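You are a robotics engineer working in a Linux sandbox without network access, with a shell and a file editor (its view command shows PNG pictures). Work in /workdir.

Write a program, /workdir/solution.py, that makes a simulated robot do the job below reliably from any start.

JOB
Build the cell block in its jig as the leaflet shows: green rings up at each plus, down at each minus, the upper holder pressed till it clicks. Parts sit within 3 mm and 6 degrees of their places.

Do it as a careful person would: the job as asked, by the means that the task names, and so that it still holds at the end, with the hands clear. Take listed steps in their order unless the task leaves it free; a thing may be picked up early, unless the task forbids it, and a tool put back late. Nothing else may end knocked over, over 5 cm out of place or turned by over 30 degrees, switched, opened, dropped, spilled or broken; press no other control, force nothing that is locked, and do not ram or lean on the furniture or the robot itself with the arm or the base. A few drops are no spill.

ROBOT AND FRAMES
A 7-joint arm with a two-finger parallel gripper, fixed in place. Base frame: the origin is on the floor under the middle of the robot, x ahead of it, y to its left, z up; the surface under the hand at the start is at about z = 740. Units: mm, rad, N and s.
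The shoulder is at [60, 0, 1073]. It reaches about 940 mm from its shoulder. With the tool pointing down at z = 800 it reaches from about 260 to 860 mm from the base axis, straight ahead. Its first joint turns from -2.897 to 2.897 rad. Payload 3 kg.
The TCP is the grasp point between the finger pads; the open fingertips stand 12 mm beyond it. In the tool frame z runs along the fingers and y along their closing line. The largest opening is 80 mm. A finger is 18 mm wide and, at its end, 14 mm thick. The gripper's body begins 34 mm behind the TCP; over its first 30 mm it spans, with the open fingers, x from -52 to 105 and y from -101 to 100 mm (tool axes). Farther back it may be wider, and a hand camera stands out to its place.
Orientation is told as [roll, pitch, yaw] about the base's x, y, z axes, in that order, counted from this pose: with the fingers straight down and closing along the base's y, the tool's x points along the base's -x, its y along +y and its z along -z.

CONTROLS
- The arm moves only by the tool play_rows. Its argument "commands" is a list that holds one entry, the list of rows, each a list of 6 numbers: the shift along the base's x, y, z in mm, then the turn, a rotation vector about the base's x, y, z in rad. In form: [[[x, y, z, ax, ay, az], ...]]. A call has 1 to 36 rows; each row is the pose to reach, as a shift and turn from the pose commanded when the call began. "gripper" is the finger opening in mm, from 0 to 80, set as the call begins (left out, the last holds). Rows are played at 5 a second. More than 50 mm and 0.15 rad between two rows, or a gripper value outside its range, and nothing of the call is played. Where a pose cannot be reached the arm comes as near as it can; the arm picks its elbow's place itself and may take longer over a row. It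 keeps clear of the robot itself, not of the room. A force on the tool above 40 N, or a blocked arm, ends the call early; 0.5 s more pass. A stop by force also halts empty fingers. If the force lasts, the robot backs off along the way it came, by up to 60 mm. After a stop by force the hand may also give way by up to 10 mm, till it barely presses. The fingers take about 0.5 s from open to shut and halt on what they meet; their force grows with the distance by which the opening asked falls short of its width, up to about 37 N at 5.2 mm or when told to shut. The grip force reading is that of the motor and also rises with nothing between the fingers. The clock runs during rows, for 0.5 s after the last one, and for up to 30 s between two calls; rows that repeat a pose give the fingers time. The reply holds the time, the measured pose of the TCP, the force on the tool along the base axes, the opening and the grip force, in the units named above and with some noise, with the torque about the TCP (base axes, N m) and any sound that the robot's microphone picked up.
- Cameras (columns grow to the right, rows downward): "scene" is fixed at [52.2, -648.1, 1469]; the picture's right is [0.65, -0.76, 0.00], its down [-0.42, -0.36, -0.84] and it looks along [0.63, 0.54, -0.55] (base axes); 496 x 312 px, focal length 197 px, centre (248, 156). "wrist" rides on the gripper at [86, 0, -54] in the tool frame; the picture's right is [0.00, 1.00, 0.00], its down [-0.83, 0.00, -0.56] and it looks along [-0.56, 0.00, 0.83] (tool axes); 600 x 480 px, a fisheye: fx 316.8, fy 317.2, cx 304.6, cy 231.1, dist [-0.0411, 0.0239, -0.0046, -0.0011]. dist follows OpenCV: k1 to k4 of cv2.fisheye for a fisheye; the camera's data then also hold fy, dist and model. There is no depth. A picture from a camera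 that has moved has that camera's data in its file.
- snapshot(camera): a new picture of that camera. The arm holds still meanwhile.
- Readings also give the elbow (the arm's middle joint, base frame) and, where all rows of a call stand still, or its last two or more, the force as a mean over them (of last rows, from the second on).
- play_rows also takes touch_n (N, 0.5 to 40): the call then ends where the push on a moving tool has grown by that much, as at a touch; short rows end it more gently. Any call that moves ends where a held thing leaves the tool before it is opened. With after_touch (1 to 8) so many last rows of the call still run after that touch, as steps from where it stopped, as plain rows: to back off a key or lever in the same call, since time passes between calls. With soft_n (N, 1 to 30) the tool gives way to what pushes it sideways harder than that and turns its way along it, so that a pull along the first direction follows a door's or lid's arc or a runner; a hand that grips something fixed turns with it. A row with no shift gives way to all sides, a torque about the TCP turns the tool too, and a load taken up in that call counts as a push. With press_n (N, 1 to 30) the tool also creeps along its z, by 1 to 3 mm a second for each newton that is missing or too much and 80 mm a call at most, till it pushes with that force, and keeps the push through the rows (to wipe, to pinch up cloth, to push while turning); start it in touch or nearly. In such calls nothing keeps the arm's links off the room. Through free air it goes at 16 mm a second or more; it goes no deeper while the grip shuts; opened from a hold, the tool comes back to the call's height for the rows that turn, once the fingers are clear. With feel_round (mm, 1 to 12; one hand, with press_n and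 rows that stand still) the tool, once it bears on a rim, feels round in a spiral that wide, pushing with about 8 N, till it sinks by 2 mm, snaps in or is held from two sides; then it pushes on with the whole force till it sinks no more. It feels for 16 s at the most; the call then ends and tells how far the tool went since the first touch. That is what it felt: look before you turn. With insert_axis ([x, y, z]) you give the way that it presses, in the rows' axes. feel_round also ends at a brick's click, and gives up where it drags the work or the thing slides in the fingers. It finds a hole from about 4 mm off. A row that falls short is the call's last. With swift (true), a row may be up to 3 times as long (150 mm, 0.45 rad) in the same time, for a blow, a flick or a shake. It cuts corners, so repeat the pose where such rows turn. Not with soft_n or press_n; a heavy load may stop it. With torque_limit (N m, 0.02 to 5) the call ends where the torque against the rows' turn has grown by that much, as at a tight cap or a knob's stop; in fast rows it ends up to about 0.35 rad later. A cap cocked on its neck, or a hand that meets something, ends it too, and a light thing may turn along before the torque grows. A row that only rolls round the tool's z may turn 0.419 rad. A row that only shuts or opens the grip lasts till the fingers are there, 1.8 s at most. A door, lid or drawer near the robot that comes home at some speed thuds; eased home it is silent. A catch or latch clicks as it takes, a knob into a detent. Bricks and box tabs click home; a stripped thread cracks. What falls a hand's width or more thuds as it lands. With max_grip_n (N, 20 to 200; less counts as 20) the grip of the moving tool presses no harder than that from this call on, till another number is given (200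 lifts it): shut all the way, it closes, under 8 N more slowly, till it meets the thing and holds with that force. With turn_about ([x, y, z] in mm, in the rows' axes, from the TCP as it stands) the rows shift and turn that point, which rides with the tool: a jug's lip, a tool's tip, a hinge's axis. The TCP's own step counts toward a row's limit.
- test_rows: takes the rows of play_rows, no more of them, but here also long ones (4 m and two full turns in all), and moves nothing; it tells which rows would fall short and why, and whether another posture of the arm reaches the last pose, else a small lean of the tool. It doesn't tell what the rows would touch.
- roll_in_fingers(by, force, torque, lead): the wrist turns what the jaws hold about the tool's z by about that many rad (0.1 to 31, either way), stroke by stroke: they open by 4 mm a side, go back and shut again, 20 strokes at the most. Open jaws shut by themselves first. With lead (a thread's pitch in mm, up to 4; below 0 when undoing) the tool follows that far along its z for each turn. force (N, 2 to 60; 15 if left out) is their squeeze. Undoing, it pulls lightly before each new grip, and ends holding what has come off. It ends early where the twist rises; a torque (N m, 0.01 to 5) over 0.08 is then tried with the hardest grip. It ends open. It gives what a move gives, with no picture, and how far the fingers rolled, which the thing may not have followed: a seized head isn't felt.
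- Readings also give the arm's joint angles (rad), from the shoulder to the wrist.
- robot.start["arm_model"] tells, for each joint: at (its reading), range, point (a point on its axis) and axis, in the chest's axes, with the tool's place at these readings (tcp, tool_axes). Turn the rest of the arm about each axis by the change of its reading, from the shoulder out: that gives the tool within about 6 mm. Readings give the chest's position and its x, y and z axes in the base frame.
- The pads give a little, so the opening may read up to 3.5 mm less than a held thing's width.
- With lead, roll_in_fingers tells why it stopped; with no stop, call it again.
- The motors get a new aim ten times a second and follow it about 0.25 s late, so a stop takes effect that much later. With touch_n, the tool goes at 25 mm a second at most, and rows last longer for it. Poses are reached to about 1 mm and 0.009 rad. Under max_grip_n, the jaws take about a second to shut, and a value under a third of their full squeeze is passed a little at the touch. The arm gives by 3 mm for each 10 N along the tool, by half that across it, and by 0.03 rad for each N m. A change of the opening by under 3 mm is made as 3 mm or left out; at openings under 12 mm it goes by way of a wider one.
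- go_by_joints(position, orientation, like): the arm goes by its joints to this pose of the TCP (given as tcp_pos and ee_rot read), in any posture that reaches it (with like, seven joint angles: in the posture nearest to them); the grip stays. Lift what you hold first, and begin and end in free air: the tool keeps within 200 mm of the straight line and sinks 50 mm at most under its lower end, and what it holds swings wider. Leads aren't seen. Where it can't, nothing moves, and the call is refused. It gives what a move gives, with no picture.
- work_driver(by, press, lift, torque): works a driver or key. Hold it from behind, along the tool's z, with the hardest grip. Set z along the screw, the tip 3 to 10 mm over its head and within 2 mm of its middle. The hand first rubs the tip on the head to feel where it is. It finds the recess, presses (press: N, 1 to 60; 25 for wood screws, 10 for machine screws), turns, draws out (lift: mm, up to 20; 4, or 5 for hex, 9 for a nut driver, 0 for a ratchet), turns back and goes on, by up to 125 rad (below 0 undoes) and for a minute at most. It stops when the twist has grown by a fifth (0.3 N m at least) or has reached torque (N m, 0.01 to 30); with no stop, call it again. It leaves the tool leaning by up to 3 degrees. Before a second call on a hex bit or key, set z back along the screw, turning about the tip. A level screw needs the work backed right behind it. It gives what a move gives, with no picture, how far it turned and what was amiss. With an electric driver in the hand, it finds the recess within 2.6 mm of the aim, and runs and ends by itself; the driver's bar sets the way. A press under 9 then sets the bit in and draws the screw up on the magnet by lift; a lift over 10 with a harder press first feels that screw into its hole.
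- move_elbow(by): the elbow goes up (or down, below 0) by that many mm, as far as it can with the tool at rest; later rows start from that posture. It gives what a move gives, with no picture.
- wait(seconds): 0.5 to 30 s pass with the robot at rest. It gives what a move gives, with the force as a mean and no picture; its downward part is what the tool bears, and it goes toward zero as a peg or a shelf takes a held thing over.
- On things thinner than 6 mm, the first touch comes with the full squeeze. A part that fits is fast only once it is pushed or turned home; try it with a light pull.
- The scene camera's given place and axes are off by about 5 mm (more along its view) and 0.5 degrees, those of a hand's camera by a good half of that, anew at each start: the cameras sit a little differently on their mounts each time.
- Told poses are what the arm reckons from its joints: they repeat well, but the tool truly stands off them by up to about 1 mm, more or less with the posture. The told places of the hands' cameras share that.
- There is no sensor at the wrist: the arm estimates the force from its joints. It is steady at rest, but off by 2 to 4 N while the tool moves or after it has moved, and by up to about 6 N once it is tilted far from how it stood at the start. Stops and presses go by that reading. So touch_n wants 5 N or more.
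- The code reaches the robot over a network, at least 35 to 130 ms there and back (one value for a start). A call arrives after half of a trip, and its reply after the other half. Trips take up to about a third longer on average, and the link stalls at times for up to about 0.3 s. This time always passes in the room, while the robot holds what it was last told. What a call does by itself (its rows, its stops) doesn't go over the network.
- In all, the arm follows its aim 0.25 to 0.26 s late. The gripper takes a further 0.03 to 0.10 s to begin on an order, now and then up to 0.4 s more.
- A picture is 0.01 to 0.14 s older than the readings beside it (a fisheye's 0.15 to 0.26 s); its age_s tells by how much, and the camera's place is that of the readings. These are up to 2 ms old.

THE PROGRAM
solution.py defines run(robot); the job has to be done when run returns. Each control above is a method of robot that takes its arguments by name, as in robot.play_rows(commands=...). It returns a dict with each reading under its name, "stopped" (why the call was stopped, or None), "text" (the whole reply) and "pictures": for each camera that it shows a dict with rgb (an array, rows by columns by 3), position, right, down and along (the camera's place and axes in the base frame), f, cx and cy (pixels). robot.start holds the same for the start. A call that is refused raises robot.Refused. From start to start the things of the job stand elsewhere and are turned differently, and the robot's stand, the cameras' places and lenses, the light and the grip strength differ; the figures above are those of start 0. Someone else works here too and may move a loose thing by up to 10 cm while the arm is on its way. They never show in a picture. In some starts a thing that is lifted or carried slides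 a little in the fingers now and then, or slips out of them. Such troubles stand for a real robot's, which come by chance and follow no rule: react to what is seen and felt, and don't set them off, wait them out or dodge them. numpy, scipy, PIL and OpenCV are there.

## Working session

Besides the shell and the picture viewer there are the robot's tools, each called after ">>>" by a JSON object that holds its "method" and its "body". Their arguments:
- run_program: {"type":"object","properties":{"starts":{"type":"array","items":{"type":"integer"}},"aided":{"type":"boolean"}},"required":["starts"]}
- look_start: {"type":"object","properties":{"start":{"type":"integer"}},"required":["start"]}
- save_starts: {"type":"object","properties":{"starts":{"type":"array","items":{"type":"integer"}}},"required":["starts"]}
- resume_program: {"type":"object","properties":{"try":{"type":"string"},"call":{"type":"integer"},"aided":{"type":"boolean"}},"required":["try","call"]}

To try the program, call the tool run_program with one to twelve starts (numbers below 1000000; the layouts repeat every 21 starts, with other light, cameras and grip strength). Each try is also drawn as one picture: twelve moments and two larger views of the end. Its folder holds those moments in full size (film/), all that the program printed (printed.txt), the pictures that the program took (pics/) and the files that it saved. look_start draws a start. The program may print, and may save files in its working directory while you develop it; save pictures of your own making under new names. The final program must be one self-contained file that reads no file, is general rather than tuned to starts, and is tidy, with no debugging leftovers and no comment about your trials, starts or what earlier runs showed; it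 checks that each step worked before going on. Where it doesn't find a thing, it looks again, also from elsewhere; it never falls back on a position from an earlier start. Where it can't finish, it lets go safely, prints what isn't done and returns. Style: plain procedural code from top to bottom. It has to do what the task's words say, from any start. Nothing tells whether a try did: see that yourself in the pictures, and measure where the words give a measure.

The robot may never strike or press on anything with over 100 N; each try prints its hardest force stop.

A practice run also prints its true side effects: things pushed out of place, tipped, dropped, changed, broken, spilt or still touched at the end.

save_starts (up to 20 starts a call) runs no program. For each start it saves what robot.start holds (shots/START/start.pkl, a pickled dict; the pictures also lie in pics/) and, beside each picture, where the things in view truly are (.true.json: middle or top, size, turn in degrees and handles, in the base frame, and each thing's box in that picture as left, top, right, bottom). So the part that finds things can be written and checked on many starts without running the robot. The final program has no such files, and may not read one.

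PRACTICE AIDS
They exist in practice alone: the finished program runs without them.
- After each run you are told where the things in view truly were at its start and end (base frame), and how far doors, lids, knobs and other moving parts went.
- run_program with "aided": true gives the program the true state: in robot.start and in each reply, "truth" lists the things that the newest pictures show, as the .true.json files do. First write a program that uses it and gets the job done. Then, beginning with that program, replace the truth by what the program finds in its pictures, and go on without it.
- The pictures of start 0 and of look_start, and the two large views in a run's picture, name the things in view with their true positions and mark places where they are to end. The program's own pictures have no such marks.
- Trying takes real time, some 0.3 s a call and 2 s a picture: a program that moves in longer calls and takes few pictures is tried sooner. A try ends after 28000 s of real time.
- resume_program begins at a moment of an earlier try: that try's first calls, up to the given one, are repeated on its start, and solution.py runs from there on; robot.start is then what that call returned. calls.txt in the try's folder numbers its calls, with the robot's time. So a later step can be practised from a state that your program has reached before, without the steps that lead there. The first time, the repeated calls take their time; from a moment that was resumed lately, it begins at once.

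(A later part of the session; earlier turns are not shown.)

```bash
cd /workdir && grep -v -E 'CHECKPOINT|straight|settled|base|grip |locate|down|pick |placed \[' runs/044_start72/full.txt | cut -c1-190 | head -70
```

```text
[289 p-1] STEP minus cell in the far row, column 6
[289 p-1] PART cell [630.42 346.06 781.01] [60.  0. -0.] [  0.   0. -27.]
[300 p1] FORCED DROP cell (-40, 0, 0)
[301 p1] >> None {'heard': 'thud'} [594.9, 140.2, 919.6]
minus cell in the far row, column 6: the cell was dropped on purpose
[328 p13] stray [466.18 170.65 765.  ] cell [468.32 171.49 749.29 yaw 63.43 tilt -51.26 25.60] [0.34, 0.73, 0.32, 0.27, 0.49, 0.48]
[328 p13] STEP minus cell in the far row, column 6
[328 p13] PART cell [590.94 397.56 781.65] [60.  0. -0.] [  0.   0. -27.]
[349 p17] STEP minus cell in the near row, column 2
[349 p17] PART cell [ 662.73 -255.96  782.56] [-0.  0.  0.] [ -0.    0.  -38.5]
[359 p19] FORCED DROP cell (20, -25, 0)
minus cell in the near row, column 2: the cell was dropped on purpose
[387 p31] stray [522.18 104.65 765.  ] cell [510.50 106.70 755.21 yaw 80.66 tilt -54.73 13.10] [0.43, 0.92, 0.46, 0.39, 0.6, 0.57]
[393 p34] stray [466.18 168.65 765.  ] cell [468.28 171.38 749.24 yaw -116.71 tilt -51.24 25.64] [0.33, 0.73, 0.31, 0.26, 0.48, 0.44]
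[393 p34] STEP minus cell in the near row, column 2
[393 p34] PART cell [ 671.96 -164.66  782.28] [15.  0. -0.] [ -0.    0.  -38.5]
[414 p38] STEP minus cell in the near row, column 4
[414 p38] nearer cell [468.28 171.38 749.24] [-26.58  -0.    -0.  ] [0. 0. 0.] [399.68 445.21 750.29]
[427 p41] landed [-0.23 -0.62 -0.31  0.01  0.41  0.18] [-3.8, 0.2, 4.0]
[429 p41] nearer cell [399.68 445.21 750.29] [ 90. -37.   0.] [0. 0. 0.] [399.68 445.21 775.  ]
[442 p44] landed [-0.22 -0.53 -0.26 -0.09 -0.1   0.25] [-3.4, -0.4, 6.6]
[444 p44] PART cell [399.68 445.21 775.  ] [90. -0.  0.] [  0.    0.  -38.5]
[453 p46] FORCED DROP cell (50, 30, 0)
[454 p46] >> None {'heard': 'thud'} [625.0, 50.6, 920.0]
minus cell in the near row, column 4: the cell was dropped on purpose
[481 p58] stray [526.18 104.65 765.  ] cell [510.34 106.52 755.82 yaw -104.02 tilt -54.67 12.84] [0.43, 0.9, 0.45, 0.38, 0.59, 0.49]
[487 p61] stray [744.18  76.65 765.  ] cell [744.13 73.52 750.25 yaw 105.83 tilt 54.82 16.56] [0.4, 0.75, 0.37, 0.29, 0.44, 0.42]
[487 p61] STEP minus cell in the near row, column 4
[487 p61] nearer cell [510.34 106.52 755.82] [-13.22   0.     0.  ] [0. 0. 0.] [399.68 445.21 750.28]
[491 p63] propped cell [511.23 105.57 755.06 yaw -103.39 tilt -55.66 12.54] 0.6069651741293532 1.0
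[500 p64] landed [-0.12  0.13 -0.61  0.13  0.03  0.31] [-0.3, -0.8, 0.5]
[502 p64] nearer cell [399.68 445.21 750.28] [ 75.   -35.74   9.58] [0. 0. 0.] [399.68 445.21 775.  ]
[523 p67] landed [-0.33 -0.05 -0.41  0.13 -0.19 -0.24] [-1.8, -1.2, 1.4]
[525 p67] PART cell [399.68 445.21 775.  ] [75.  0.  0.] [ -0.    0.  -38.5]
[550 p71] STEP minus cell in the near row, column 6
[550 p71] nearer cell [744.13  73.52 750.25] [16.81  0.    0.  ] [0. 0. 0.] [399.68 445.21 750.35]
[568 p74] landed [ 0.65 -0.77 -0.19  0.22  0.22  0.14] [-2.3, -1.2, 3.4]
[570 p74] nearer cell [399.68 445.21 750.35] [-15.     9.58  35.74] [-0. -0. -0.] [399.68 445.21 775.  ]
[587 p77] landed [-0.45  0.21 -0.47 -0.05  0.3  -0.05] [-3.7, 0.5, 0.9]
[589 p77] PART cell [399.68 445.21 775.  ] [105.   0.  -0.] [  0.   -0.  -38.5]
[598 p79] FORCED DROP cell (0, 0, 0)
minus cell in the near row, column 6: the cell was dropped on purpose
[628 p91] stray [944.18 100.65 765.  ] cell [924.91 119.64 792.80 yaw -43.41 tilt 7.50 52.98] [0.21, 0.3, 0.23, 0.21, 0.26, 0.28]
[634 p94] stray [578.1   38.43 795.11] cell [583.61 98.85 825.78 yaw 46.83 tilt 54.08 -18.82] [0.07, 0.11, 0.16, 0.06, 0.06, 0.07]
[634 p94] stray [595.06 100.69 833.41] cell [596.47 114.91 816.09 yaw 149.76 tilt 30.19 48.51] [0.2, 0.21, 0.07, 0.14, 0.14, 0.29]
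[634 p94] stray [595.05 160.69 833.41] cell [596.13 112.62 819.51 yaw 156.40 tilt 25.83 51.03] [0.13, 0.19, 0.08, 0.12, 0.06, 0.25]
[634 p94] stray [595.07  40.69 833.41] cell [588.64 130.91 825.84 yaw 114.34 tilt 49.18 19.48] [0.16, 0.2, 0.12, 0.07, 0.07, 0.13]
[634 p94] STEP minus cell in the near row, column 6
minus cell in the near row, column 6: no cell was found
[661 p106] stray [948.18 102.65 765.  ] cell [922.65 121.17 797.21 yaw 146.54 tilt 15.53 53.76] [0.22, 0.25, 0.22, 0.21, 0.24, 0.26]
[667 p109] stray [578.1   38.43 795.11] cell [583.59 104.28 827.78 yaw 42.26 tilt 47.77 -29.38] [0.08, 0.14, 0.1, 0.1, 0.12, 0.12]
[667 p109] stray [595.06 100.69 833.41] cell [599.14 87.36 801.70 yaw -137.73 tilt 54.31 12.88] [0.08, 0.14, 0.16, 0.07, 0.09, 0.1]
[667 p109] stray [595.05 160.69 833.41] cell [587.42 138.46 817.51 yaw 147.04 tilt 55.19 5.32] [0.12, 0.24, 0.14, 0.08, 0.07, 0.08]
[667 p109] stray [595.07  40.69 833.41] cell [590.21 74.54 831.56 yaw -50.19 tilt 11.55 55.40] [0.11, 0.19, 0.15, 0.08, 0.09, 0.1]
[667 p109] STEP minus cell in the near row, column 6
minus cell in the near row, column 6: no cell was found
[694 p121] stray [946.18  96.65 765.  ] cell [928.44 118.71 788.70 yaw 11.99 tilt 12.71 53.76] [0.24, 0.3, 0.23, 0.24, 0.28, 0.24]
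[700 p124] stray [578.1   38.43 795.11] cell [573.31 87.53 795.01 yaw 61.94 tilt -51.52 13.20] [0.07, 0.11, 0.08, 0.12, 0.0, 0.06]
[700 p124] stray [595.06 100.69 833.41] cell [587.56 138.09 819.67 yaw 32.73 tilt 55.69 5.58] [0.11, 0.24, 0.16, 0.09, 0.1, 0.09]
[700 p124] stray [595.05 160.69 833.41] cell [587.79 128.56 823.36 yaw -58.35 tilt 51.42 20.66] [0.11, 0.18, 0.16, 0.04, 0.08, 0.09]
[700 p124] stray [595.07  40.69 833.41] cell [598.84 59.23 818.41 yaw -157.33 tilt 35.73 -43.41] [0.12, 0.32, 0.27, 0.06, 0.14, 0.33]
[700 p124] STEP minus cell in the near row, column 6
minus cell in the near row, column 6: no cell was found
[727 p136] stray [948.18 110.65 765.  ] cell [929.72 119.20 787.42 yaw -43.16 tilt 16.90 53.78] [0.27, 0.3, 0.22, 0.22, 0.28, 0.24]
[733 p139] stray [578.1   38.43 795.11] cell [587.99 98.33 819.16 yaw 68.13 tilt 53.63 -19.35] [0.08, 0.25, 0.13, 0.08, 0.09, 0.17]
[733 p139] stray [595.06 100.69 833.41] cell [586.91 137.89 819.97 yaw 58.79 tilt 55.44 5.45] [0.12, 0.19, 0.17, 0.07, 0.05, 0.08]
[733 p139] stray [595.05 160.69 833.41] cell [587.15 138.21 819.50 yaw -77.84 tilt 55.52 5.67] [0.14, 0.21, 0.15, 0.09, 0.06, 0.08]
[733 p139] stray [595.07  40.69 833.41] cell [583.30 87.64 793.40 yaw -65.66 tilt -54.55 -1.59] [0.24, 0.2, 0.19, 0.11, 0.06, 0.08]
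[733 p139] STEP minus cell in the near row, column 6
minus cell in the near row, column 6: no cell was found
```

```bash
cd /workdir && ls && wc -l src/*.py && cat dev/mk.py && cat dev/main.py && cat dev/plan.py
```

```text
dev
pics
runs
shots
solution.py
src
src_023
src_026
src_031
src_037
start0
  100 src/a_head.py
   91 src/b_pics.py
   77 src/c_models.py
  206 src/d_fit.py
  180 src/e_arm.py
  261 src/f_find.py
  182 src/g_plan.py
  375 src/h_hand.py
  253 src/i_job.py
 1725 total
import sys,glob,base64,zlib
"""mk.py main.py [run call]"""
s=''.join(open(f).read() for f in sorted(glob.glob('/workdir/src/*.py')))+open('/workdir/dev/hook.py').read()
if len(sys.argv)>2:
    d=open(glob.glob(f'/workdir/runs/{sys.argv[2]}/state_{sys.argv[3]}.pkl')[0],'rb').read()
    s+=f'RESUME=({sys.argv[3]},{base64.b64encode(d)!r})\n'
    s+=f'OLD={int(sys.argv[2][:3])<=23}\n'
open('/workdir/solution.py','w').write(s+open(sys.argv[1]).read())
_run, _prepare = run, prepare
def prepare(robot):
    if RESUME:
        restore(robot); S.setdefault('heard',set()); S.setdefault('tried',[]); return S['steps']
    return _prepare(Proxy(robot))
def run(robot):
    import sys, io
    out=sys.stdout; log=open('full.txt','w')
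    class Tee:
        def write(s,t):
            log.write(t); log.flush()
        def flush(s): pass
    sys.stdout=Tee()
    try: _run(robot); debug('END', S['reading']['t'])
    finally:
        sys.stdout=out; dump()
        lines=open('full.txt').read().split('\n')
        print('\n'.join(l[:150] for l in lines if l and not l.startswith(('[','chest','stopped in')))[-500:])
exec(open('/workdir/dev/ld.py').read())
import zlib,re
from scipy.spatial import cKDTree
def debug(*a): pass
def checkpoint(*a,**k): pass
LOGS=[]
def nop(*a,**k): pass
def drag_into_the_open(item):
    T,shift=(None,None) if item["kind"]=="cell" and end_up(item) else choose_drag(item)
    if T is None: raise Trouble("out of reach "+item["kind"]+desc(item["pose"])+str(radius(item["pose"][:3,3])))
    item["pose"]=pose(shift)@item["pose"]; LOGS.append("DRAG "+item["kind"]); print("drag",item["kind"]); raise Trouble("dropped")
inspect_board=inspect_block=straighten_arm=lift=press_home=clear_hand=take_stock=nop
clicked=lambda: True
def drop(item):
    kind=item['kind']; p=item['pose'][:3,3].copy()
    for _ in range(300):
        q=p+(S['jig']['pose'][:3,3]-p)*rng.uniform(0,.35)*(rng.random()<.6)+np.r_[rng.normal(0,35,2),0]
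        if kind=='cell': T=flat(*q[:2],750.3,rng.uniform(0,360))@pose(rotation=turn('y',90))
        elif kind=='board': T=flat(*q[:2],743.5,rng.uniform(0,360))@pose((0,33,0),turn('x',90))
        elif kind=='lower holder' and rng.random()<.6: T=flat(*q[:2],772.9,rng.uniform(0,360))@pose(rotation=turn('x',111))
        else: T=flat(*q[:2],740,rng.uniform(0,360))
        O=obstacles(q,item)
        if cKDTree(O).query(move(T,cloud(kind)))[0].min()>5: item['pose']=T; LOGS.append(f'drop {kind} r{radius(q):.0f}'); return
def pick(item,hold):
    S['tried'].append(tool_on(item,hold))
    if rng.random()<P.get(item['kind'],PO) and 'dropped' not in item:
        item['dropped']=1; drop(item); raise Trouble('dropped')
    S['held']=item; item.update(hold=hold,grip=hold['grip'])
def land(item,seats,force=0):
    cost,seat=best_seat(dict(item['hold'],drop=0),seats,obstacles(seats[0][:3,3],item))
    assert cost<np.inf; item['pose']=seat; LOGS.append('land '+item['kind'])
def let_go(): S['held']=None
def take_by_its_faces(b): b['pose']=pose()
def regrip_board(b): b['hold']=grasps(thing('board',pose()))[0]; b['grip']=b['hold']['grip']
def insert(item,base,seats):
    cost,seat=best_seat(item['hold'],[base['pose']@s for s in seats],obstacles(base['pose'][:3,3],item))
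    if cost==np.inf: LOGS.append('INF SEAT '+item['kind'])
    item['pose']=seat
def confirm(item,base): item['placed']=True
def first_state(r):
    f=sorted(glob.glob(r+'/state_*.pkl'),key=lambda f:int(re.findall(r'(\d+)\.pkl',f)[0]))[0]
    return pickle.loads(zlib.decompress(open(f,'rb').read()))
def states():
    R={}
    for r in sorted(glob.glob('/workdir/runs/02[0-6]_*')+glob.glob('/workdir/runs/03[12]_*')):
        if glob.glob(r+'/state_[23][0-9].pkl') and os.path.exists(r+'/log.pkl') and len(first_state(r).get('steps',[]))==18: R[int(r.split('start')[1])%21]=r
    return R
if __name__=='__main__':
  PO=float(sys.argv[1]); P={'cell':float(sys.argv[2])}; seed=int(sys.argv[3]); par=int(sys.argv[4])
  R=states()
  for lay in sorted(R)[par::2]:
    r=R[lay]; load(r.split('/')[-1]); err=S['mount error']; S.update(first_state(r)); S['mount error']=err; S['tried']=[]; rng=np.random.default_rng(seed*100+lay); LOGS.clear(); t=time.time()
    res='ok'
    for st in S['steps']:
        for k in range(4):
            try: build_in(*st[1:]); break
            except Trouble as e:
                if str(e)!='dropped' and 'no board' not in str(e):
                    res=f'FAIL {st[0]}: {e}'; pickle.dump((r,{k:v for k,v in S.items() if k not in('rays','survey')},st),open(f'/tmp/fail_{lay}_{seed}.pkl','wb')); break
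        if res!='ok': break
    print(lay,res,round(time.time()-t),'s', [l for l in LOGS if res!='ok' or not l.startswith('drop')][-6:] if PO==0 or res!='ok' else len(LOGS),flush=True)
```

```bash
cd /workdir && cat src/a_head.py src/b_pics.py src/c_models.py
```

```text
"""Build a 2 x 6 cell block in its jig, guided by the hand camera.

Lengths are in mm. A pose is a 4 x 4 matrix in the base frame.
"""
from itertools import product

import cv2
import numpy as np
from scipy.ndimage import gaussian_filter1d, maximum_filter, uniform_filter1d
from scipy.spatial import cKDTree
from scipy.spatial.transform import Rotation

TABLE = 740.0
SHOULDER = np.array([60.0, 0.0, 1073.0])
FINGERS_DOWN = np.diag([-1.0, 1.0, -1.0])

# What the program knows: the robot, its last reading, the pose last commanded,
# the correction of the camera's mount, and the things on the bench.
S = {}


class Trouble(Exception):
    """A step did not work."""


# ---------------------------------------------------------------- poses

def pose(position=(0, 0, 0), rotation=np.eye(3)):
    T = np.eye(4)
    T[:3, :3], T[:3, 3] = rotation, position
    return T


def turn(axis, degrees):
    return Rotation.from_euler(axis, degrees, degrees=True).as_matrix()


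def flat(x, y, z, yaw=0.0):
    return pose((x, y, z), turn('z', yaw))


def nudge(step):
    """The pose of a shift (mm) and a rotation vector (degrees)."""
    return pose(step[:3], Rotation.from_rotvec(np.radians(step[3:])).as_matrix())


def as_step(T):
    return np.r_[T[:3, 3], np.degrees(Rotation.from_matrix(T[:3, :3]).as_rotvec())]


def inv(T):
    return np.linalg.inv(T)


def move(T, points):
    return np.asarray(points, float) @ T[:3, :3].T + T[:3, 3]


def raised(T, height):
    return pose((0, 0, height)) @ T


def backed(T, distance):
    """The tool pose T, drawn back along its fingers."""
    return T @ pose((0, 0, -distance))


def turned(T, rotation, point):
    """T, turned about a point."""
    return pose(point, rotation) @ pose(-point) @ T


def levelled(T, height):
    return flat(T[0, 3], T[1, 3], height, yaw_of(T))


def yaw_of(T):
    return np.degrees(np.arctan2(T[1, 0], T[0, 0]))


def wrap(degrees, period=360):
    return (degrees + period / 2) % period - period / 2


def bearing(point):
    return np.degrees(np.arctan2(point[1] - SHOULDER[1], point[0] - SHOULDER[0]))


def radius(point):
    return np.hypot(point[0] - SHOULDER[0], point[1] - SHOULDER[1])


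def polar(distance, azimuth, z):
    a = np.radians(azimuth)
    return np.array([SHOULDER[0] + distance * np.cos(a), SHOULDER[1] + distance * np.sin(a), z])


def unit(v):
    return v / (np.linalg.norm(v, axis=-1, keepdims=True) + 1e-12)


# ---------------------------------------------------------------- pictures

# Colour classes, one bit each, so that they can be joined with |.
MAT, PURPLE, BLUE, ORANGE, YELLOW, RED, BLACK, GREY, RING, PCB, HIDDEN = (1 << i for i in range(11))
MAT_RGB = np.array([74.0, 140.0, 109.0])


def balance(rgb):
    """Scale the colours so that the bench mat looks the same in any light."""
    r, g, b = rgb[::4, ::4].reshape(-1, 3).T + 1.0
    mat = (g > 50) & (abs(r / g - 0.53) < 0.16) & (abs(b / g - 0.78) < 0.16)
    if mat.sum() > 400:
        S['gain'] = MAT_RGB / np.median(np.c_[r, g, b][mat], axis=0)
    return (rgb * S.get('gain', 1.0)).astype(np.float32)


def classify(rgb):
    h, s, v = cv2.split(cv2.cvtColor(cv2.GaussianBlur(rgb, (0, 0), 0.6), cv2.COLOR_RGB2HSV))
    rules = [((v < 85) & (s * v < 18), BLACK),
             (s < 0.2, GREY),
             ((h > 243) & (h < 320), PURPLE),
             ((h > 195) & (h <= 243), BLUE),
             ((h >= 320) | (h < 10), RED),
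             (h < 36, ORANGE),
             (h < 75, YELLOW),
             ((s > 0.42) & (h < 145) & (v > 140), RING),
             ((s > 0.6) & (h < 152), PCB)]
    return np.select(*zip(*rules), MAT).astype(np.uint16)


def camera_pose(picture):
    u, _, v = np.linalg.svd(np.array([picture[k] for k in ('right', 'down', 'along')], float).T)
    return pose(picture['position'], u @ v)


def project(points):
    """Pixels of points given in the fisheye camera's frame."""
    focal, middle, k = S['lens']
    r = np.hypot(points[..., 0], points[..., 1]) + 1e-9
    a = np.minimum(np.arctan2(r, points[..., 2]), 1.5)
    return middle + focal * points[..., :2] * (a * np.polyval(k, a * a) / r)[..., None]


def rays(pixels):
    """Directions, in the camera's frame, in which these pixels look."""
    focal, middle, k = S['lens']
    xy = (pixels - middle) / focal
    a = d = np.linalg.norm(xy, axis=-1, keepdims=True) + 1e-9
    for _ in range(6):
        a = d / np.polyval(k, a * a)
    return np.concatenate([xy * np.sin(a) / d, np.cos(a)], -1)


def learn_camera(picture, tool):
    """Note the lens, the camera's place on the tool, and where each pixel looks."""
    S['lens'] = (np.array([picture['f'], picture['fy']]), np.array([picture['cx'], picture['cy']]),
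                 np.r_[picture['dist'][::-1], 1.0])
    S['mount'], S['mount error'] = inv(tool) @ camera_pose(picture), np.zeros(6)
    rows, columns = picture['rgb'].shape[:2]
    S['rays'] = rays(np.dstack(np.meshgrid(np.arange(columns), np.arange(rows))).astype(float))


def make_view(picture, opening):
    """A picture with its colour classes; the hand and the dark corners count as hidden."""
    rgb = balance(picture['rgb'].astype(np.float32))
    label = classify(rgb)
    eye, d = S['mount'][:3, 3], S['rays'] @ S['mount'][:3, :3].T
    back = np.maximum(-d[..., 0], 1e-6)
    fingers = ((eye[2] + (eye[0] - 11) * d[..., 2] / back < 15)
               & ((eye[0] + 9) * abs(d[..., 1]) / back > opening / 2 - 3))
    label[fingers | (back > 2.6 * d[..., 2]) | (S['rays'][..., 2] < 0.5)] = HIDDEN
    label[[0, -1]] = label[:, [0, -1]] = HIDDEN
    return {'rgb': rgb, 'label': label, 'tool': camera_pose(picture) @ inv(S['mount'])}


def camera_of(view):
    return view['tool'] @ nudge(S['mount error']) @ S['mount']


def labels_at(view, pixels):
    rows, columns = view['label'].shape
    return view['label'][np.clip(np.rint(pixels[..., 1]).astype(int), 0, rows - 1),
                         np.clip(np.rint(pixels[..., 0]).astype(int), 0, columns - 1)]



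def colour_share(views, points, colours):
    """The share of these points, as far as the views show them, that has one of the colours."""
    label = np.concatenate([labels_at(view, project(move(inv(camera_of(view)), points))) for view in views])
    return ((label & colours) > 0).sum() / max(1, (label != HIDDEN).sum())

# ---------------------------------------------------------------- shapes of the things

def prism(colour, outline, z0, z1):
    """A convex upright solid: its bounding planes, and points along its edges."""
    a = np.array(outline, float)
    b = np.roll(a, -1, 0)
    sides = np.c_[unit(b - a)[:, ::-1] * (1, -1), np.zeros(len(a))]
    up = np.array([0, 0, 1.0])
    edges = []
    for i, side in enumerate(sides):
        for p, q, other in (((*a[i], z1), (*b[i], z1), up), ((*a[i], z0), (*b[i], z0), -up),
                            ((*a[i], z0), (*a[i], z1), sides[i - 1])):
            p, q = np.array(p), np.array(q)
            count = max(1, int(np.linalg.norm(q - p) / 4))
            edges += [(p + (q - p) * (k + 0.5) / count, unit(q - p), side, other) for k in range(count)]
    return {'colour': colour, 'outline': a, 'z': (z0, z1), 'edges': np.array(edges),
            'normals': np.vstack([sides, up, -up]), 'offsets': np.r_[(sides[:, :2] * a).sum(1), z1, -z0]}


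def box(colour, x0, x1, y0, y1, z0, z1):
    (x0, x1), (y0, y1) = sorted((x0, x1)), sorted((y0, y1))
    return prism(colour, [(x0, y0), (x1, y0), (x1, y1), (x0, y1)], z0, z1)


def rod(colour, x, y, r, z0, z1):
    a = np.arange(24) * np.pi / 12
    return prism(colour, np.c_[np.cos(a), np.sin(a)] * r * 1.005 + (x, y), z0, z1)


BOTH = (-1, 1)
COLUMNS = (np.arange(6) - 2.5) * 24.5
SOCKETS = [(u, v) for v in (17.5, -17.5) for u in COLUMNS]
POCKETS = (-49.0, 0.0, 49.0)
MARKS_AT = -52.0
PARTS = {'lower holder': 1, 'cell': 12, 'board': 1, 'upper holder': 1, 'plate': 3}
SLEEVE = PURPLE | BLUE | RED

# The block's frame has x along its rows and y away from the jig's strip of marks.
# A cell's z points to its plus end.
SHAPES = {
    'jig': [box(GREY, -115, 115, -61.5, 54.9, -8, 0)]
    + [box(ORANGE, s * 40.4, s * 72.5, t * 31.1, t * 40.4, 0, 7.3) for s in BOTH for t in BOTH]
    + [box(ORANGE, s * 84.3, s * 95.4, -14, 14, 0, 8) for s in BOTH],
    'lower holder': [box(BLACK, -73.7, 73.7, -29.9, 29.9, 0, 1.8)]
    + [rod(BLACK, u, v, 11.8, 1.8, 15.3) for u, v in SOCKETS]
    + [box(BLACK, s * 77.5, s * 82.4, -6.9, 6.9, 0, 72.2) for s in BOTH]
    + [box(BLACK, s * 73.7, s * 77.5, -6.9, 6.9, 0, 60.2) for s in BOTH],
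    'upper holder': [box(BLUE, -73.5, 73.5, -29.6, 29.6, 9.4, 11.7), box(BLUE, -86.2, 86.2, -7, 7, 9.4, 11.7)]
    + [box(BLUE, -73.5, 73.5, s * 28.7, s * 29.6, 11.7, 14.5) for s in BOTH]
    + [box(BLUE, s * 72.6, s * 73.5, -28.7, 28.7, 11.7, 14.5) for s in BOTH]
    + [box(BLUE, s * 84, s * 86.2, -7, 7, 1, 9.4) for s in BOTH]
    + [rod(BLUE, u, v, 12.1, 0, 9.4) for u, v in SOCKETS],
    'cell': [rod(SLEEVE, 0, 0, 10.25, -35, 25.3), rod(GREY, 0, 0, 10.3, 25.3, 32),
             rod(SLEEVE, 0, 0, 10.3, 32, 34.8), rod(GREY, 0, 0, 8.3, -35.2, -35),
             rod(RING, 0, 0, 9.9, 34.8, 34.9), rod(GREY, 0, 0, 5.1, 34.9, 35)],
    'board': [box(PCB | RING, -76.9, 76.9, -0.8, 0.8, 0, 65.8)]
    + [box(GREY, s * 33, s * 60, s * -3.5, s * -0.8, 18.2, 28.1) for s in BOTH]
    + [box(BLACK, s * -60, s * -44, s * -2.3, s * -0.8, 16.2, 32) for s in BOTH]
    + [box(BLACK, s * (x - 4.5), s * (x + 4.5), s * -2.3, s * -0.8, 18, 28)
       for s in BOTH for x in (-27.4, -14.4, -1.5, 11.5)],
    'stand': [box(ORANGE, -49.7, 49.7, -30, 30, 0, 6), box(ORANGE, -45.3, 45.3, -11.7, 11.7, 6, 18.5)],
    'plate': [box(GREY, -22.5, 22.5, -27, 27, 0, 0.4), box(GREY, -7, 7, -0.3, 0.3, 0.4, 20)],
    'caddy': [box(YELLOW, -66, 66, -43, 43, 0, 6)]
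    + [rod(YELLOW, x, y, 14, 6, 24) for x in (-46, 0, 46) for y in (-23, 23)],
    'leaflet': [box(GREY, -215, 215, 0, 40, 0, 300)],
}


# Each part as a mere line or sheet: its colour, the height of its middle, and its half sizes.
BODIES = {'lower holder': (BLACK, 8, (74, 30, 0)), 'cell': (PURPLE, -4.8, (0, 0, 33)),
          'board': (PCB | RING, 33, (77, 0, 33)), 'upper holder': (BLUE, 9, (74, 30, 0)), 'plate': (GREY, 0, (22, 27, 0))}


def thing(kind, T):
    return {'kind': kind, 'pose': T}
```

```bash
cd /workdir && cp -r src src_045 && cat src/d_fit.py src/e_arm.py
```

```text
# ---------------------------------------------------------------- measuring poses

def first_hits(things, eye, directions):
    """Distance and colour of the first solid on each ray."""
    distance, colour = np.full(len(directions), np.inf), np.zeros(len(directions), int)
    for item in things:
        back = inv(item['pose'])
        o, d = move(back, eye), directions @ back[:3, :3].T
        for part in SHAPES[item['kind']]:
            along = d @ part['normals'].T + 1e-12
            t = (part['offsets'] - part['normals'] @ o) / along
            enter = np.where(along < 0, t, 0).max(1)
            hit = (enter < np.where(along > 0, t, np.inf).min(1)) & (enter < distance)
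            distance[hit], colour[hit] = enter[hit], part['colour']
    return distance, colour


def outline(view, item, scene):
    """Points of a thing where its colour should meet another in this view, with the edge's normal."""
    parts = SHAPES[item['kind']]
    edges = np.vstack([part['edges'] for part in parts])
    colour = np.concatenate([np.full(len(part['edges']), part['colour']) for part in parts])
    camera = camera_of(view)
    seen = inv(camera) @ item['pose']
    sight = inv(seen)[:3, 3] - edges[:, 0]
    keep = (sight * edges[:, 2]).sum(1) * (sight * edges[:, 3]).sum(1) < 0
    keep &= labels_at(view, project(move(seen, edges[:, 0]))) != HIDDEN
    if item['kind'] == 'jig':
        keep &= edges[:, 0, 2] > -1
    edges, colour, sight = edges[keep], colour[keep], sight[keep]
    points = edges[:, 0]
    pixels = project(move(seen, points))
    outward = np.cross(edges[:, 1], sight)
    outward *= np.sign((outward * (edges[:, 2] + edges[:, 3])).sum(1))[:, None]
    normals = unit(project(move(seen, points + 0.1 * edges[:, 1])) - pixels)[:, ::-1] * (1, -1)
    normals *= np.sign((normals * (project(move(seen, points + 0.1 * unit(outward))) - pixels)).sum(1))[:, None]
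    probes = np.vstack([pixels + k * normals for k in (-1.5, 0.3, 2.5)])
    distance, met = first_hits(scene, camera[:3, 3], rays(probes) @ camera[:3, :3].T)
    distance, same = distance.reshape(3, -1), met.reshape(3, -1) == colour
    keep = same[0] & ~same[1:].any(0) & (distance[1] > np.linalg.norm(sight, axis=1) - 3)
    return points[keep], pixels[keep], normals[keep], colour[keep]


def find_edges(view, pixels, normals, colour, reach):
    """How far out along each normal the colour really ends (pixels), and whether it does.

    Mere shading of the thing's own colour counts little.
    """
    s = np.arange(-reach - 3, reach + 3.01, 0.25)
    line = (pixels[:, None] + s[:, None] * normals[:, None]).astype(np.float32)
    beside = (normals[:, None, ::-1] * (1, -1)).astype(np.float32)
    rgb = sum(cv2.remap(view['rgb'], line + k * beside, None, cv2.INTER_CUBIC) for k in (-1, 0, 1)) / 3
    label = labels_at(view, line)
    inside = ((label & colour[:, None]) > 0).astype(float)
    own = unit((rgb * inside[..., None]).sum(1))[:, None] * np.where(colour == BLACK, 0, 0.85)[:, None, None]
    change = gaussian_filter1d(rgb, 2.5, axis=1, order=1) * 4
    slope = np.linalg.norm(change - unit(own) * (change * own).sum(2, keepdims=True), axis=2)
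    inside = uniform_filter1d(inside, 7, axis=1)
    gate = np.clip(inside[:, 4:-20] - inside[:, 20:-4], 0, 1)
    peak = (slope[:, 12:-12] >= slope[:, 11:-13]) & (slope[:, 12:-12] >= slope[:, 13:-11])
    merit = peak * gate * np.sqrt(slope[:, 12:-12]) * np.exp(-0.5 * (s[12:-12] / reach) ** 2)
    i, k = np.arange(len(pixels)), merit.argmax(1)
    a, b, c = (slope[i, k + 12 + j] for j in (-1, 0, 1))
    found = (merit[i, k] > 0) & (gate[i, k] > 0.4) & (b > 3) & (label[i, k + 24] != HIDDEN)
    return s[k + 12] + 0.125 * (a - c) / np.minimum(a - 2 * b + c, -1e-6), found


def fit(item, views, spread, others=(), reaches=(8, 5, 3, 2), pivot=np.eye(4), mount_spread=np.zeros(6), joined=()):
    """Fit a thing's outline to the views; returns its pose and the share of the outline that matches.

    The spreads say how far the pose (in the frame `pivot` of the thing) and the camera's mount may be off.
    The `joined` things move with it, and their outlines count too.
    """
    start, spreads = item['pose'] @ pivot, np.r_[spread, mount_spread]
    free, x, mount, share = np.flatnonzero(spreads), np.zeros(12), S['mount error'], 0.0
    group = [item, *joined]
    others = [other for other in others if not any(other is member for member in group)]
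    offsets = [inv(item['pose']) @ member['pose'] for member in group]

    def placed(x):
        S['mount error'] = mount + x[6:]
        return start @ nudge(x[:6]) @ inv(pivot)

    for reach in reaches:
        matches, expected = [], 0
        moved = [thing(member['kind'], placed(x) @ offset) for member, offset in zip(group, offsets)]
        for view, (member, offset) in product(views, zip(moved, offsets)):
            points, pixels, normals, colour = outline(view, member, moved + others)
            expected += len(points)
            if len(points):
                out, ok = find_edges(view, pixels, normals, colour, reach)
                matches.append((view, move(offset, points[ok]), (pixels + out[:, None] * normals)[ok], normals[ok]))
        count = sum(len(match[1]) for match in matches)
        if count < 8:
            return item['pose'], 0.0

        def errors(x):
            T = placed(x)
            return np.concatenate([((project(move(inv(camera_of(view)) @ T, points)) - pixels) * normals).sum(1)
                                   for view, points, pixels, normals in matches])

        for _ in range(5):
            e = errors(x)
            J = np.array([(errors(x + 0.01 * np.eye(12)[k]) - e) / 0.01 for k in free]).T
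            w = min(1, 30 * len(views) / count) / 0.3 ** 2 / (1 + (e / (0.25 * reach)) ** 2)
            prior = 1 / spreads[free] ** 2
            x[free] -= np.linalg.solve(J.T @ (w[:, None] * J) + np.diag(prior), J.T @ (w * e) + prior * x[free])
        share = (abs(errors(x)) < 1.2).sum() / expected
    return placed(x), share


# ---------------------------------------------------------------- searching

GRID = 2.0


def plan_view(views, middle, half, z):
    """The level z as the views agree on it: a function from colours to a map of their share."""
    x, y = np.meshgrid(*(m + np.arange(-half, half + 1, GRID) for m in middle[:2]))
    points = np.dstack([x, y, np.full_like(x, z)])
    shares = {}
    for view in views:
        camera = camera_of(view)
        down = (camera[2, 3] - z) / np.linalg.norm(points - camera[:3, 3], axis=2)
        near = down > 0.45
        label = labels_at(view, project(move(inv(camera), points[near])))
        for colour in np.unique(label[label != HIDDEN]):
            shares.setdefault(colour, np.zeros(x.shape, np.float32))[near] += (label == colour) * down[near] ** 3
    total = sum(shares.values()) + np.full(x.shape, 0.01, np.float32)
    return points, lambda colours: sum(share for colour, share in shares.items() if colour & colours) / total


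def stencil(shapes, yaw, size):
    """A mask of these outlines, turned by yaw, with weights that add up to one."""
    mask = np.zeros((4 * size, 4 * size), np.uint8)
    for shape, value in shapes:
        corners = shape['outline'] @ turn('z', yaw)[:2, :2].T * 4 / GRID + 2 * size - 0.5
        cv2.fillConvexPoly(mask, np.rint(corners).astype(np.int32), value)
    mask = cv2.resize(mask.astype(np.float32), (size, size), interpolation=cv2.INTER_AREA)
    return mask / mask.sum()


def patch(colours, weight, shapes, holes=()):
    return colours, weight, [(shape, 1) for shape in shapes] + [(hole, 0) for hole in holes]


def slab(x, y):
    return box(0, -x, x, -y, y, 0, 1)


def disc(r, x=0.0, y=0.0):
    return rod(0, x, y, r, 0, 1)


def blot(colours, x, y):
    """A rectangle of a colour, with something else around it."""
    return [patch(colours, 1, [slab(x - 2, y - 2)]), patch(colours, -1, [slab(x + 10, y + 10)], [slab(x + 3, y + 3)])]


# How things look from above: the level to look at, the turns to try, and patches of colour.
PATTERNS = {
    'jig': (TABLE + 10, range(0, 360, 4),
            [patch(ORANGE, 0.5, SHAPES['jig'][1:]),
             patch(GREY | RED, 0.5, [box(0, -111, 111, -59, 52, 0, 1)], [slab(96, 41)]),
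             patch(GREY | RED, -0.5, [box(0, -124, 124, -71, 64, 0, 1)], [box(0, -116, 116, -63, 56, 0, 1)]),
             patch(RED, 1, [box(0, -70, 70, MARKS_AT - 6, MARKS_AT + 6, 0, 1)])]),
    'lower holder': (TABLE + 8, range(0, 180, 4), blot(BLACK, 76, 30)),
    'upper holder': (TABLE + 10, range(0, 180, 4), blot(BLUE, 76, 30)),
    'stand': (TABLE + 10, range(0, 180, 5), blot(ORANGE, 47, 22)),
    'plate': (TABLE, range(0, 180, 6), blot(GREY, 22.5, 27)),
    'upturned plate': (TABLE + 16, range(0, 90, 6), blot(GREY, 22, 22)),
    'caddy': (TABLE + 6, range(0, 180, 5), blot(YELLOW, 66, 43)),
    'leaflet': (TABLE, range(0, 360, 3),
                [patch(GREY, 1, [box(0, -205, 205, 4, 40, 0, 1)]),
                 patch(GREY, -1, [box(0, -205, 205, -16, -4, 0, 1)]),
                 patch(GREY, -0.5, [box(0, s * 222, s * 250, 0, 20, 0, 1) for s in BOTH])]),
    'plus end': (TABLE + 73, [0], [patch(RING, 1, [disc(9.5)], [disc(5.5)]), patch(GREY, 0.3, [disc(3.5)]),
                                   patch(RING, -1, [disc(17)], [disc(13)])]),
    'minus end': (TABLE + 73, [0], [patch(GREY, 0.8, [disc(7)]), patch(PURPLE, 0.5, [disc(11)], [disc(8.5)]),
                                    patch(GREY, -1, [disc(14)], [disc(11)])]),
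    'lying board': (TABLE + 4, range(0, 180, 4), blot(PCB | RING, 77, 33)),
    'lying holder': (TABLE + 28, range(0, 180, 4), blot(BLACK, 76, 20)),
    'stray cell': (TABLE + 17, [0], [patch(PURPLE, 1, [disc(14)]), patch(PURPLE, 0, [disc(35)])]),
    'stray board': (TABLE + 33, range(0, 180, 10), [patch(PCB | RING, 2, [slab(65, 10)])]),
    'stray lower holder': (TABLE + 25, range(0, 180, 15), [patch(BLACK, 1, [slab(65, 15)])]),
    'stray upper holder': (TABLE + 25, range(0, 180, 15), [patch(BLUE, 1, [slab(65, 15)])]),
}


def search(views, name, middle, half, least):
    """Places within `half` of `middle` that match a pattern, best first: (score, x, y, yaw)."""
    z, yaws, patches = PATTERNS[name]
    extent = max(np.linalg.norm(shape['outline'], axis=1).max() for _, _, shapes in patches for shape, _ in shapes)
    size = 2 * int(extent / GRID) + 3
    points, share = plan_view(views, middle, half + extent, z)
    maps = [np.asarray(share(colours), np.float32) for colours, _, _ in patches]
    best, best_yaw = np.full(points.shape[:2], -1.0), np.zeros(points.shape[:2])
    for yaw in yaws:
        score = sum(weight * cv2.filter2D(image, -1, stencil(shapes, yaw, size))
                    for image, (_, weight, shapes) in zip(maps, patches))
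        best_yaw[score > best], best = yaw, np.maximum(best, score)
    peaks = (best > least) & (best == maximum_filter(best, size // 2))
    peaks &= (abs(points[..., :2] - middle[:2]) <= half).all(2)
    return sorted(zip(best[peaks], points[peaks, 0], points[peaks, 1], best_yaw[peaks]), reverse=True)


# ---------------------------------------------------------------- the arm

CRUISE = 920.0


def tool_pose(position, yaw, lean=(0, 0)):
    """Fingers down, turned by yaw, then leant by a level rotation vector (degrees)."""
    return pose(position, nudge([0, 0, 0, *lean, 0])[:3, :3] @ turn('z', yaw) @ FINGERS_DOWN)


def angles_of(T):
    """The yaw and lean of a tool pose; the yaw is counted the way the wrist can turn."""
    axis = np.cross((0, 0, -1), T[:3, 2])
    lean = unit(axis)[:2] * np.degrees(np.arctan2(np.linalg.norm(axis), -T[2, 2]))
    yaw = yaw_of(nudge([0, 0, 0, *-lean, 0])[:3, :3] @ T[:3, :3] @ FINGERS_DOWN)
    middle = bearing(T[:3, 3]) + 45
    return np.r_[middle + wrap(yaw - middle), lean]


def reach_left(T):
    """How far the arm is from its limits, roughly in mm: stretched, folded, or with its wrist about to flip over."""
    z = T[:3, 2]
    flange = T[:3, 3] - 207 * z - SHOULDER
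    wrist = flange - 88 * unit(flange - (flange @ z) * z)
    length, out = np.linalg.norm(wrist), unit(wrist * (1, 1, 0))
    forearm = np.arcsin(wrist[2] / length) - np.arccos(min(1, (length ** 2 + 47600) / (786 * length))) - 0.21
    bend = np.sin(forearm) * (z @ out) - np.cos(forearm) * z[2] + abs(out[0] * z[1] - out[1] * z[0]) / 2
    least_bend = np.interp(length, (610, 680), (0.25, 0.08))
    return min(719 - length, np.linalg.norm(flange[:2]) - 220, max(300 * (bend - least_bend), 1000 * (-z[2] - 0.96)))


def note(reply):
    S['reading'] = reply
    S['heard'] |= set(str(reply.get('heard')).replace(',', ' ').split())
    S['tool'] = pose(reply['tcp_pos'], Rotation.from_euler('xyz', reply['ee_rot']).as_matrix() @ FINGERS_DOWN)


def leg(a, b, pace):
    """Poses along a straight way from a to b, with a soft start and end; pace is in mm per row."""
    qa, qb = np.r_[a[:3, 3], angles_of(a)], np.r_[b[:3, 3], angles_of(b)]
    change = qb - qa
    count = int(max(np.linalg.norm(change[:3]) / pace, (abs(change[3]) + np.linalg.norm(change[4:])) / 6) + 1)
    t = np.arange(1, count + 1) / count
    t = t - 0.35 * np.sin(2 * np.pi * t) / (2 * np.pi)
    return [tool_pose(q[:3], q[3], q[4:]) for q in qa + t[:, None] * change]


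def follow(path, **options):
    """Play these tool poses; returns why the arm stopped early, if it did."""
    while path:
        rows = []
        for T in path[:36]:
            rotation = Rotation.from_matrix(T[:3, :3] @ S['aim'][:3, :3].T).as_rotvec()
            if np.linalg.norm(rotation) > 2.8:
                break
            rows.append([float(x) for x in np.r_[T[:3, 3] - S['aim'][:3, 3], rotation]])
        note(S['robot'].play_rows(commands=[rows], **options))
        S['aim'], path = path[len(rows) - 1], path[len(rows):]
        stopped = S['reading']['stopped'] or ('out of reach' if 'out of reach' in S['reading']['text'] else None)
        if stopped:
            S['aim'] = S['tool']
            if 'left the tool' in stopped and S['held'] is not None:
                item, S['held'] = S['held'], None
                raise Trouble(f"the {item['kind']} slipped out of the fingers")
            return stopped
    return None


def through(*targets, pace=34):
    """The path by way of these poses, with a rest at its end."""
    path = [S['aim']]
    for T in targets:
        path += leg(path[-1], T, pace)
    return path[1:] + [path[-1]] * 2


def must(stopped):
    if stopped:
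        raise Trouble(f'the arm stopped: {stopped}')


def glide(*targets, pace=34, **options):
    """Go through free air by way of these poses."""
    must(follow(through(*targets, pace=pace), **options))


def aloft(T):
    """The pose above T, drawn in from the back of the bench, where the hand can turn and cruise."""
    p = T[:3, 3]
    return pose(polar(min(radius(p), 680), bearing(p), max(p[2], CRUISE)), T[:3, :3])


def above(T):
    return raised(T, max(0, CRUISE - T[2, 3]))


def route(T):
    """The path up, across and down to T."""
    here = S['aim']
    if np.linalg.norm(as_step(inv(here) @ T)[3:]) < 25 and min(here[2, 3], T[2, 3]) >= CRUISE:
        return through(T)
    return through(above(here), aloft(here), aloft(T), above(T), T)


def unwind():
    """Take up the arm's plainest posture, high over the front of the bench."""
    azimuth = bearing(S['aim'][:3, 3])
    follow(route(tool_pose(polar(460, azimuth, 1020), azimuth)))
    for distance, height, aside in product((460, 540), (1020, 1120), (0, -5, 5)):
        T, yaw = tool_pose(polar(distance, azimuth + aside, height), azimuth + aside), float(np.radians(azimuth + aside))
        try:
            note(S['robot'].go_by_joints(position=T[:3, 3].tolist(), orientation=[0, 0, yaw],
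                                         like=[yaw, -0.3, 0, 2.55, 0, 0.9, 0]))
        except S['robot'].Refused:
            continue
        S['aim'] = S['tool'] if S['reading']['stopped'] else T
        debug('straight', S['reading']['joint angles'], (S['tool'] - T)[:3, 3])
        return


def straighten_arm():
    """Over many moves the elbow wanders round to the side, or the wrist flips over; bring them back in line."""
    joints = S['reading']['joint angles']
    if abs(joints[2]) > 0.5 or abs(joints[4]) > 2:
        unwind()


def travel(T, **options):
    """Go to T; if a joint comes to its end on the way, start over from the plainest posture."""
    stopped = follow(route(T), **options)
    if stopped == 'out of reach':
        unwind()
        stopped = follow(route(T), **options)
    must(stopped)


def settle(T, within=0.25):
    """Correct the arm's small errors until the measured pose is T."""
    for _ in range(4):
        error = as_step(inv(S['tool']) @ T)
        if np.linalg.norm(error[:2]) < within and abs(error[2]) < 2 * within and abs(error[3:]).max() < within:
            break
        glide(S['aim'] @ nudge(0.7 * error))
    S['aim'] = T


def fingers(opening, **options):
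    """Set the fingers, and return the opening at which they come to rest."""
    follow([S['aim']] * 4, gripper=float(opening), **options)
    return S['reading']['opening']


def look():
    return make_view(S['robot'].snapshot(camera='wrist')['pictures']['wrist'], S['reading']['opening'])


def look_from(T, **options):
    travel(T, **options)
    return look()


def facing(target, yaw, distance, slant=0.0, lean=(0, 0)):
    """The tool pose whose camera is `distance` from the target, which it sees `slant` off the fingers' line."""
    T = tool_pose((0, 0, 0), yaw, lean)
    sight = np.array([-np.sin(np.radians(slant)), 0, np.cos(np.radians(slant))])
    return pose(target - T[:3, :3] @ (S['mount'][:3, 3] + distance * sight), T[:3, :3])


def within_reach(T):
    """T, shifted toward the robot or away from it as little as the arm needs."""
    p = T[:3, 3]
    shifted = [pose(polar(radius(p) + s, bearing(p), p[2]), T[:3, :3]) for s in sorted(range(-300, 301, 10), key=abs)]
    return max(shifted, key=lambda U: min(reach_left(U), 8))


def look_round(point):
    """Close views of a point from three sides."""
    return [look_from(within_reach(above(facing(point, bearing(point) + yaw, 220, 20))), gripper=80.0)
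            for yaw in (-40, 20, 80)]
```

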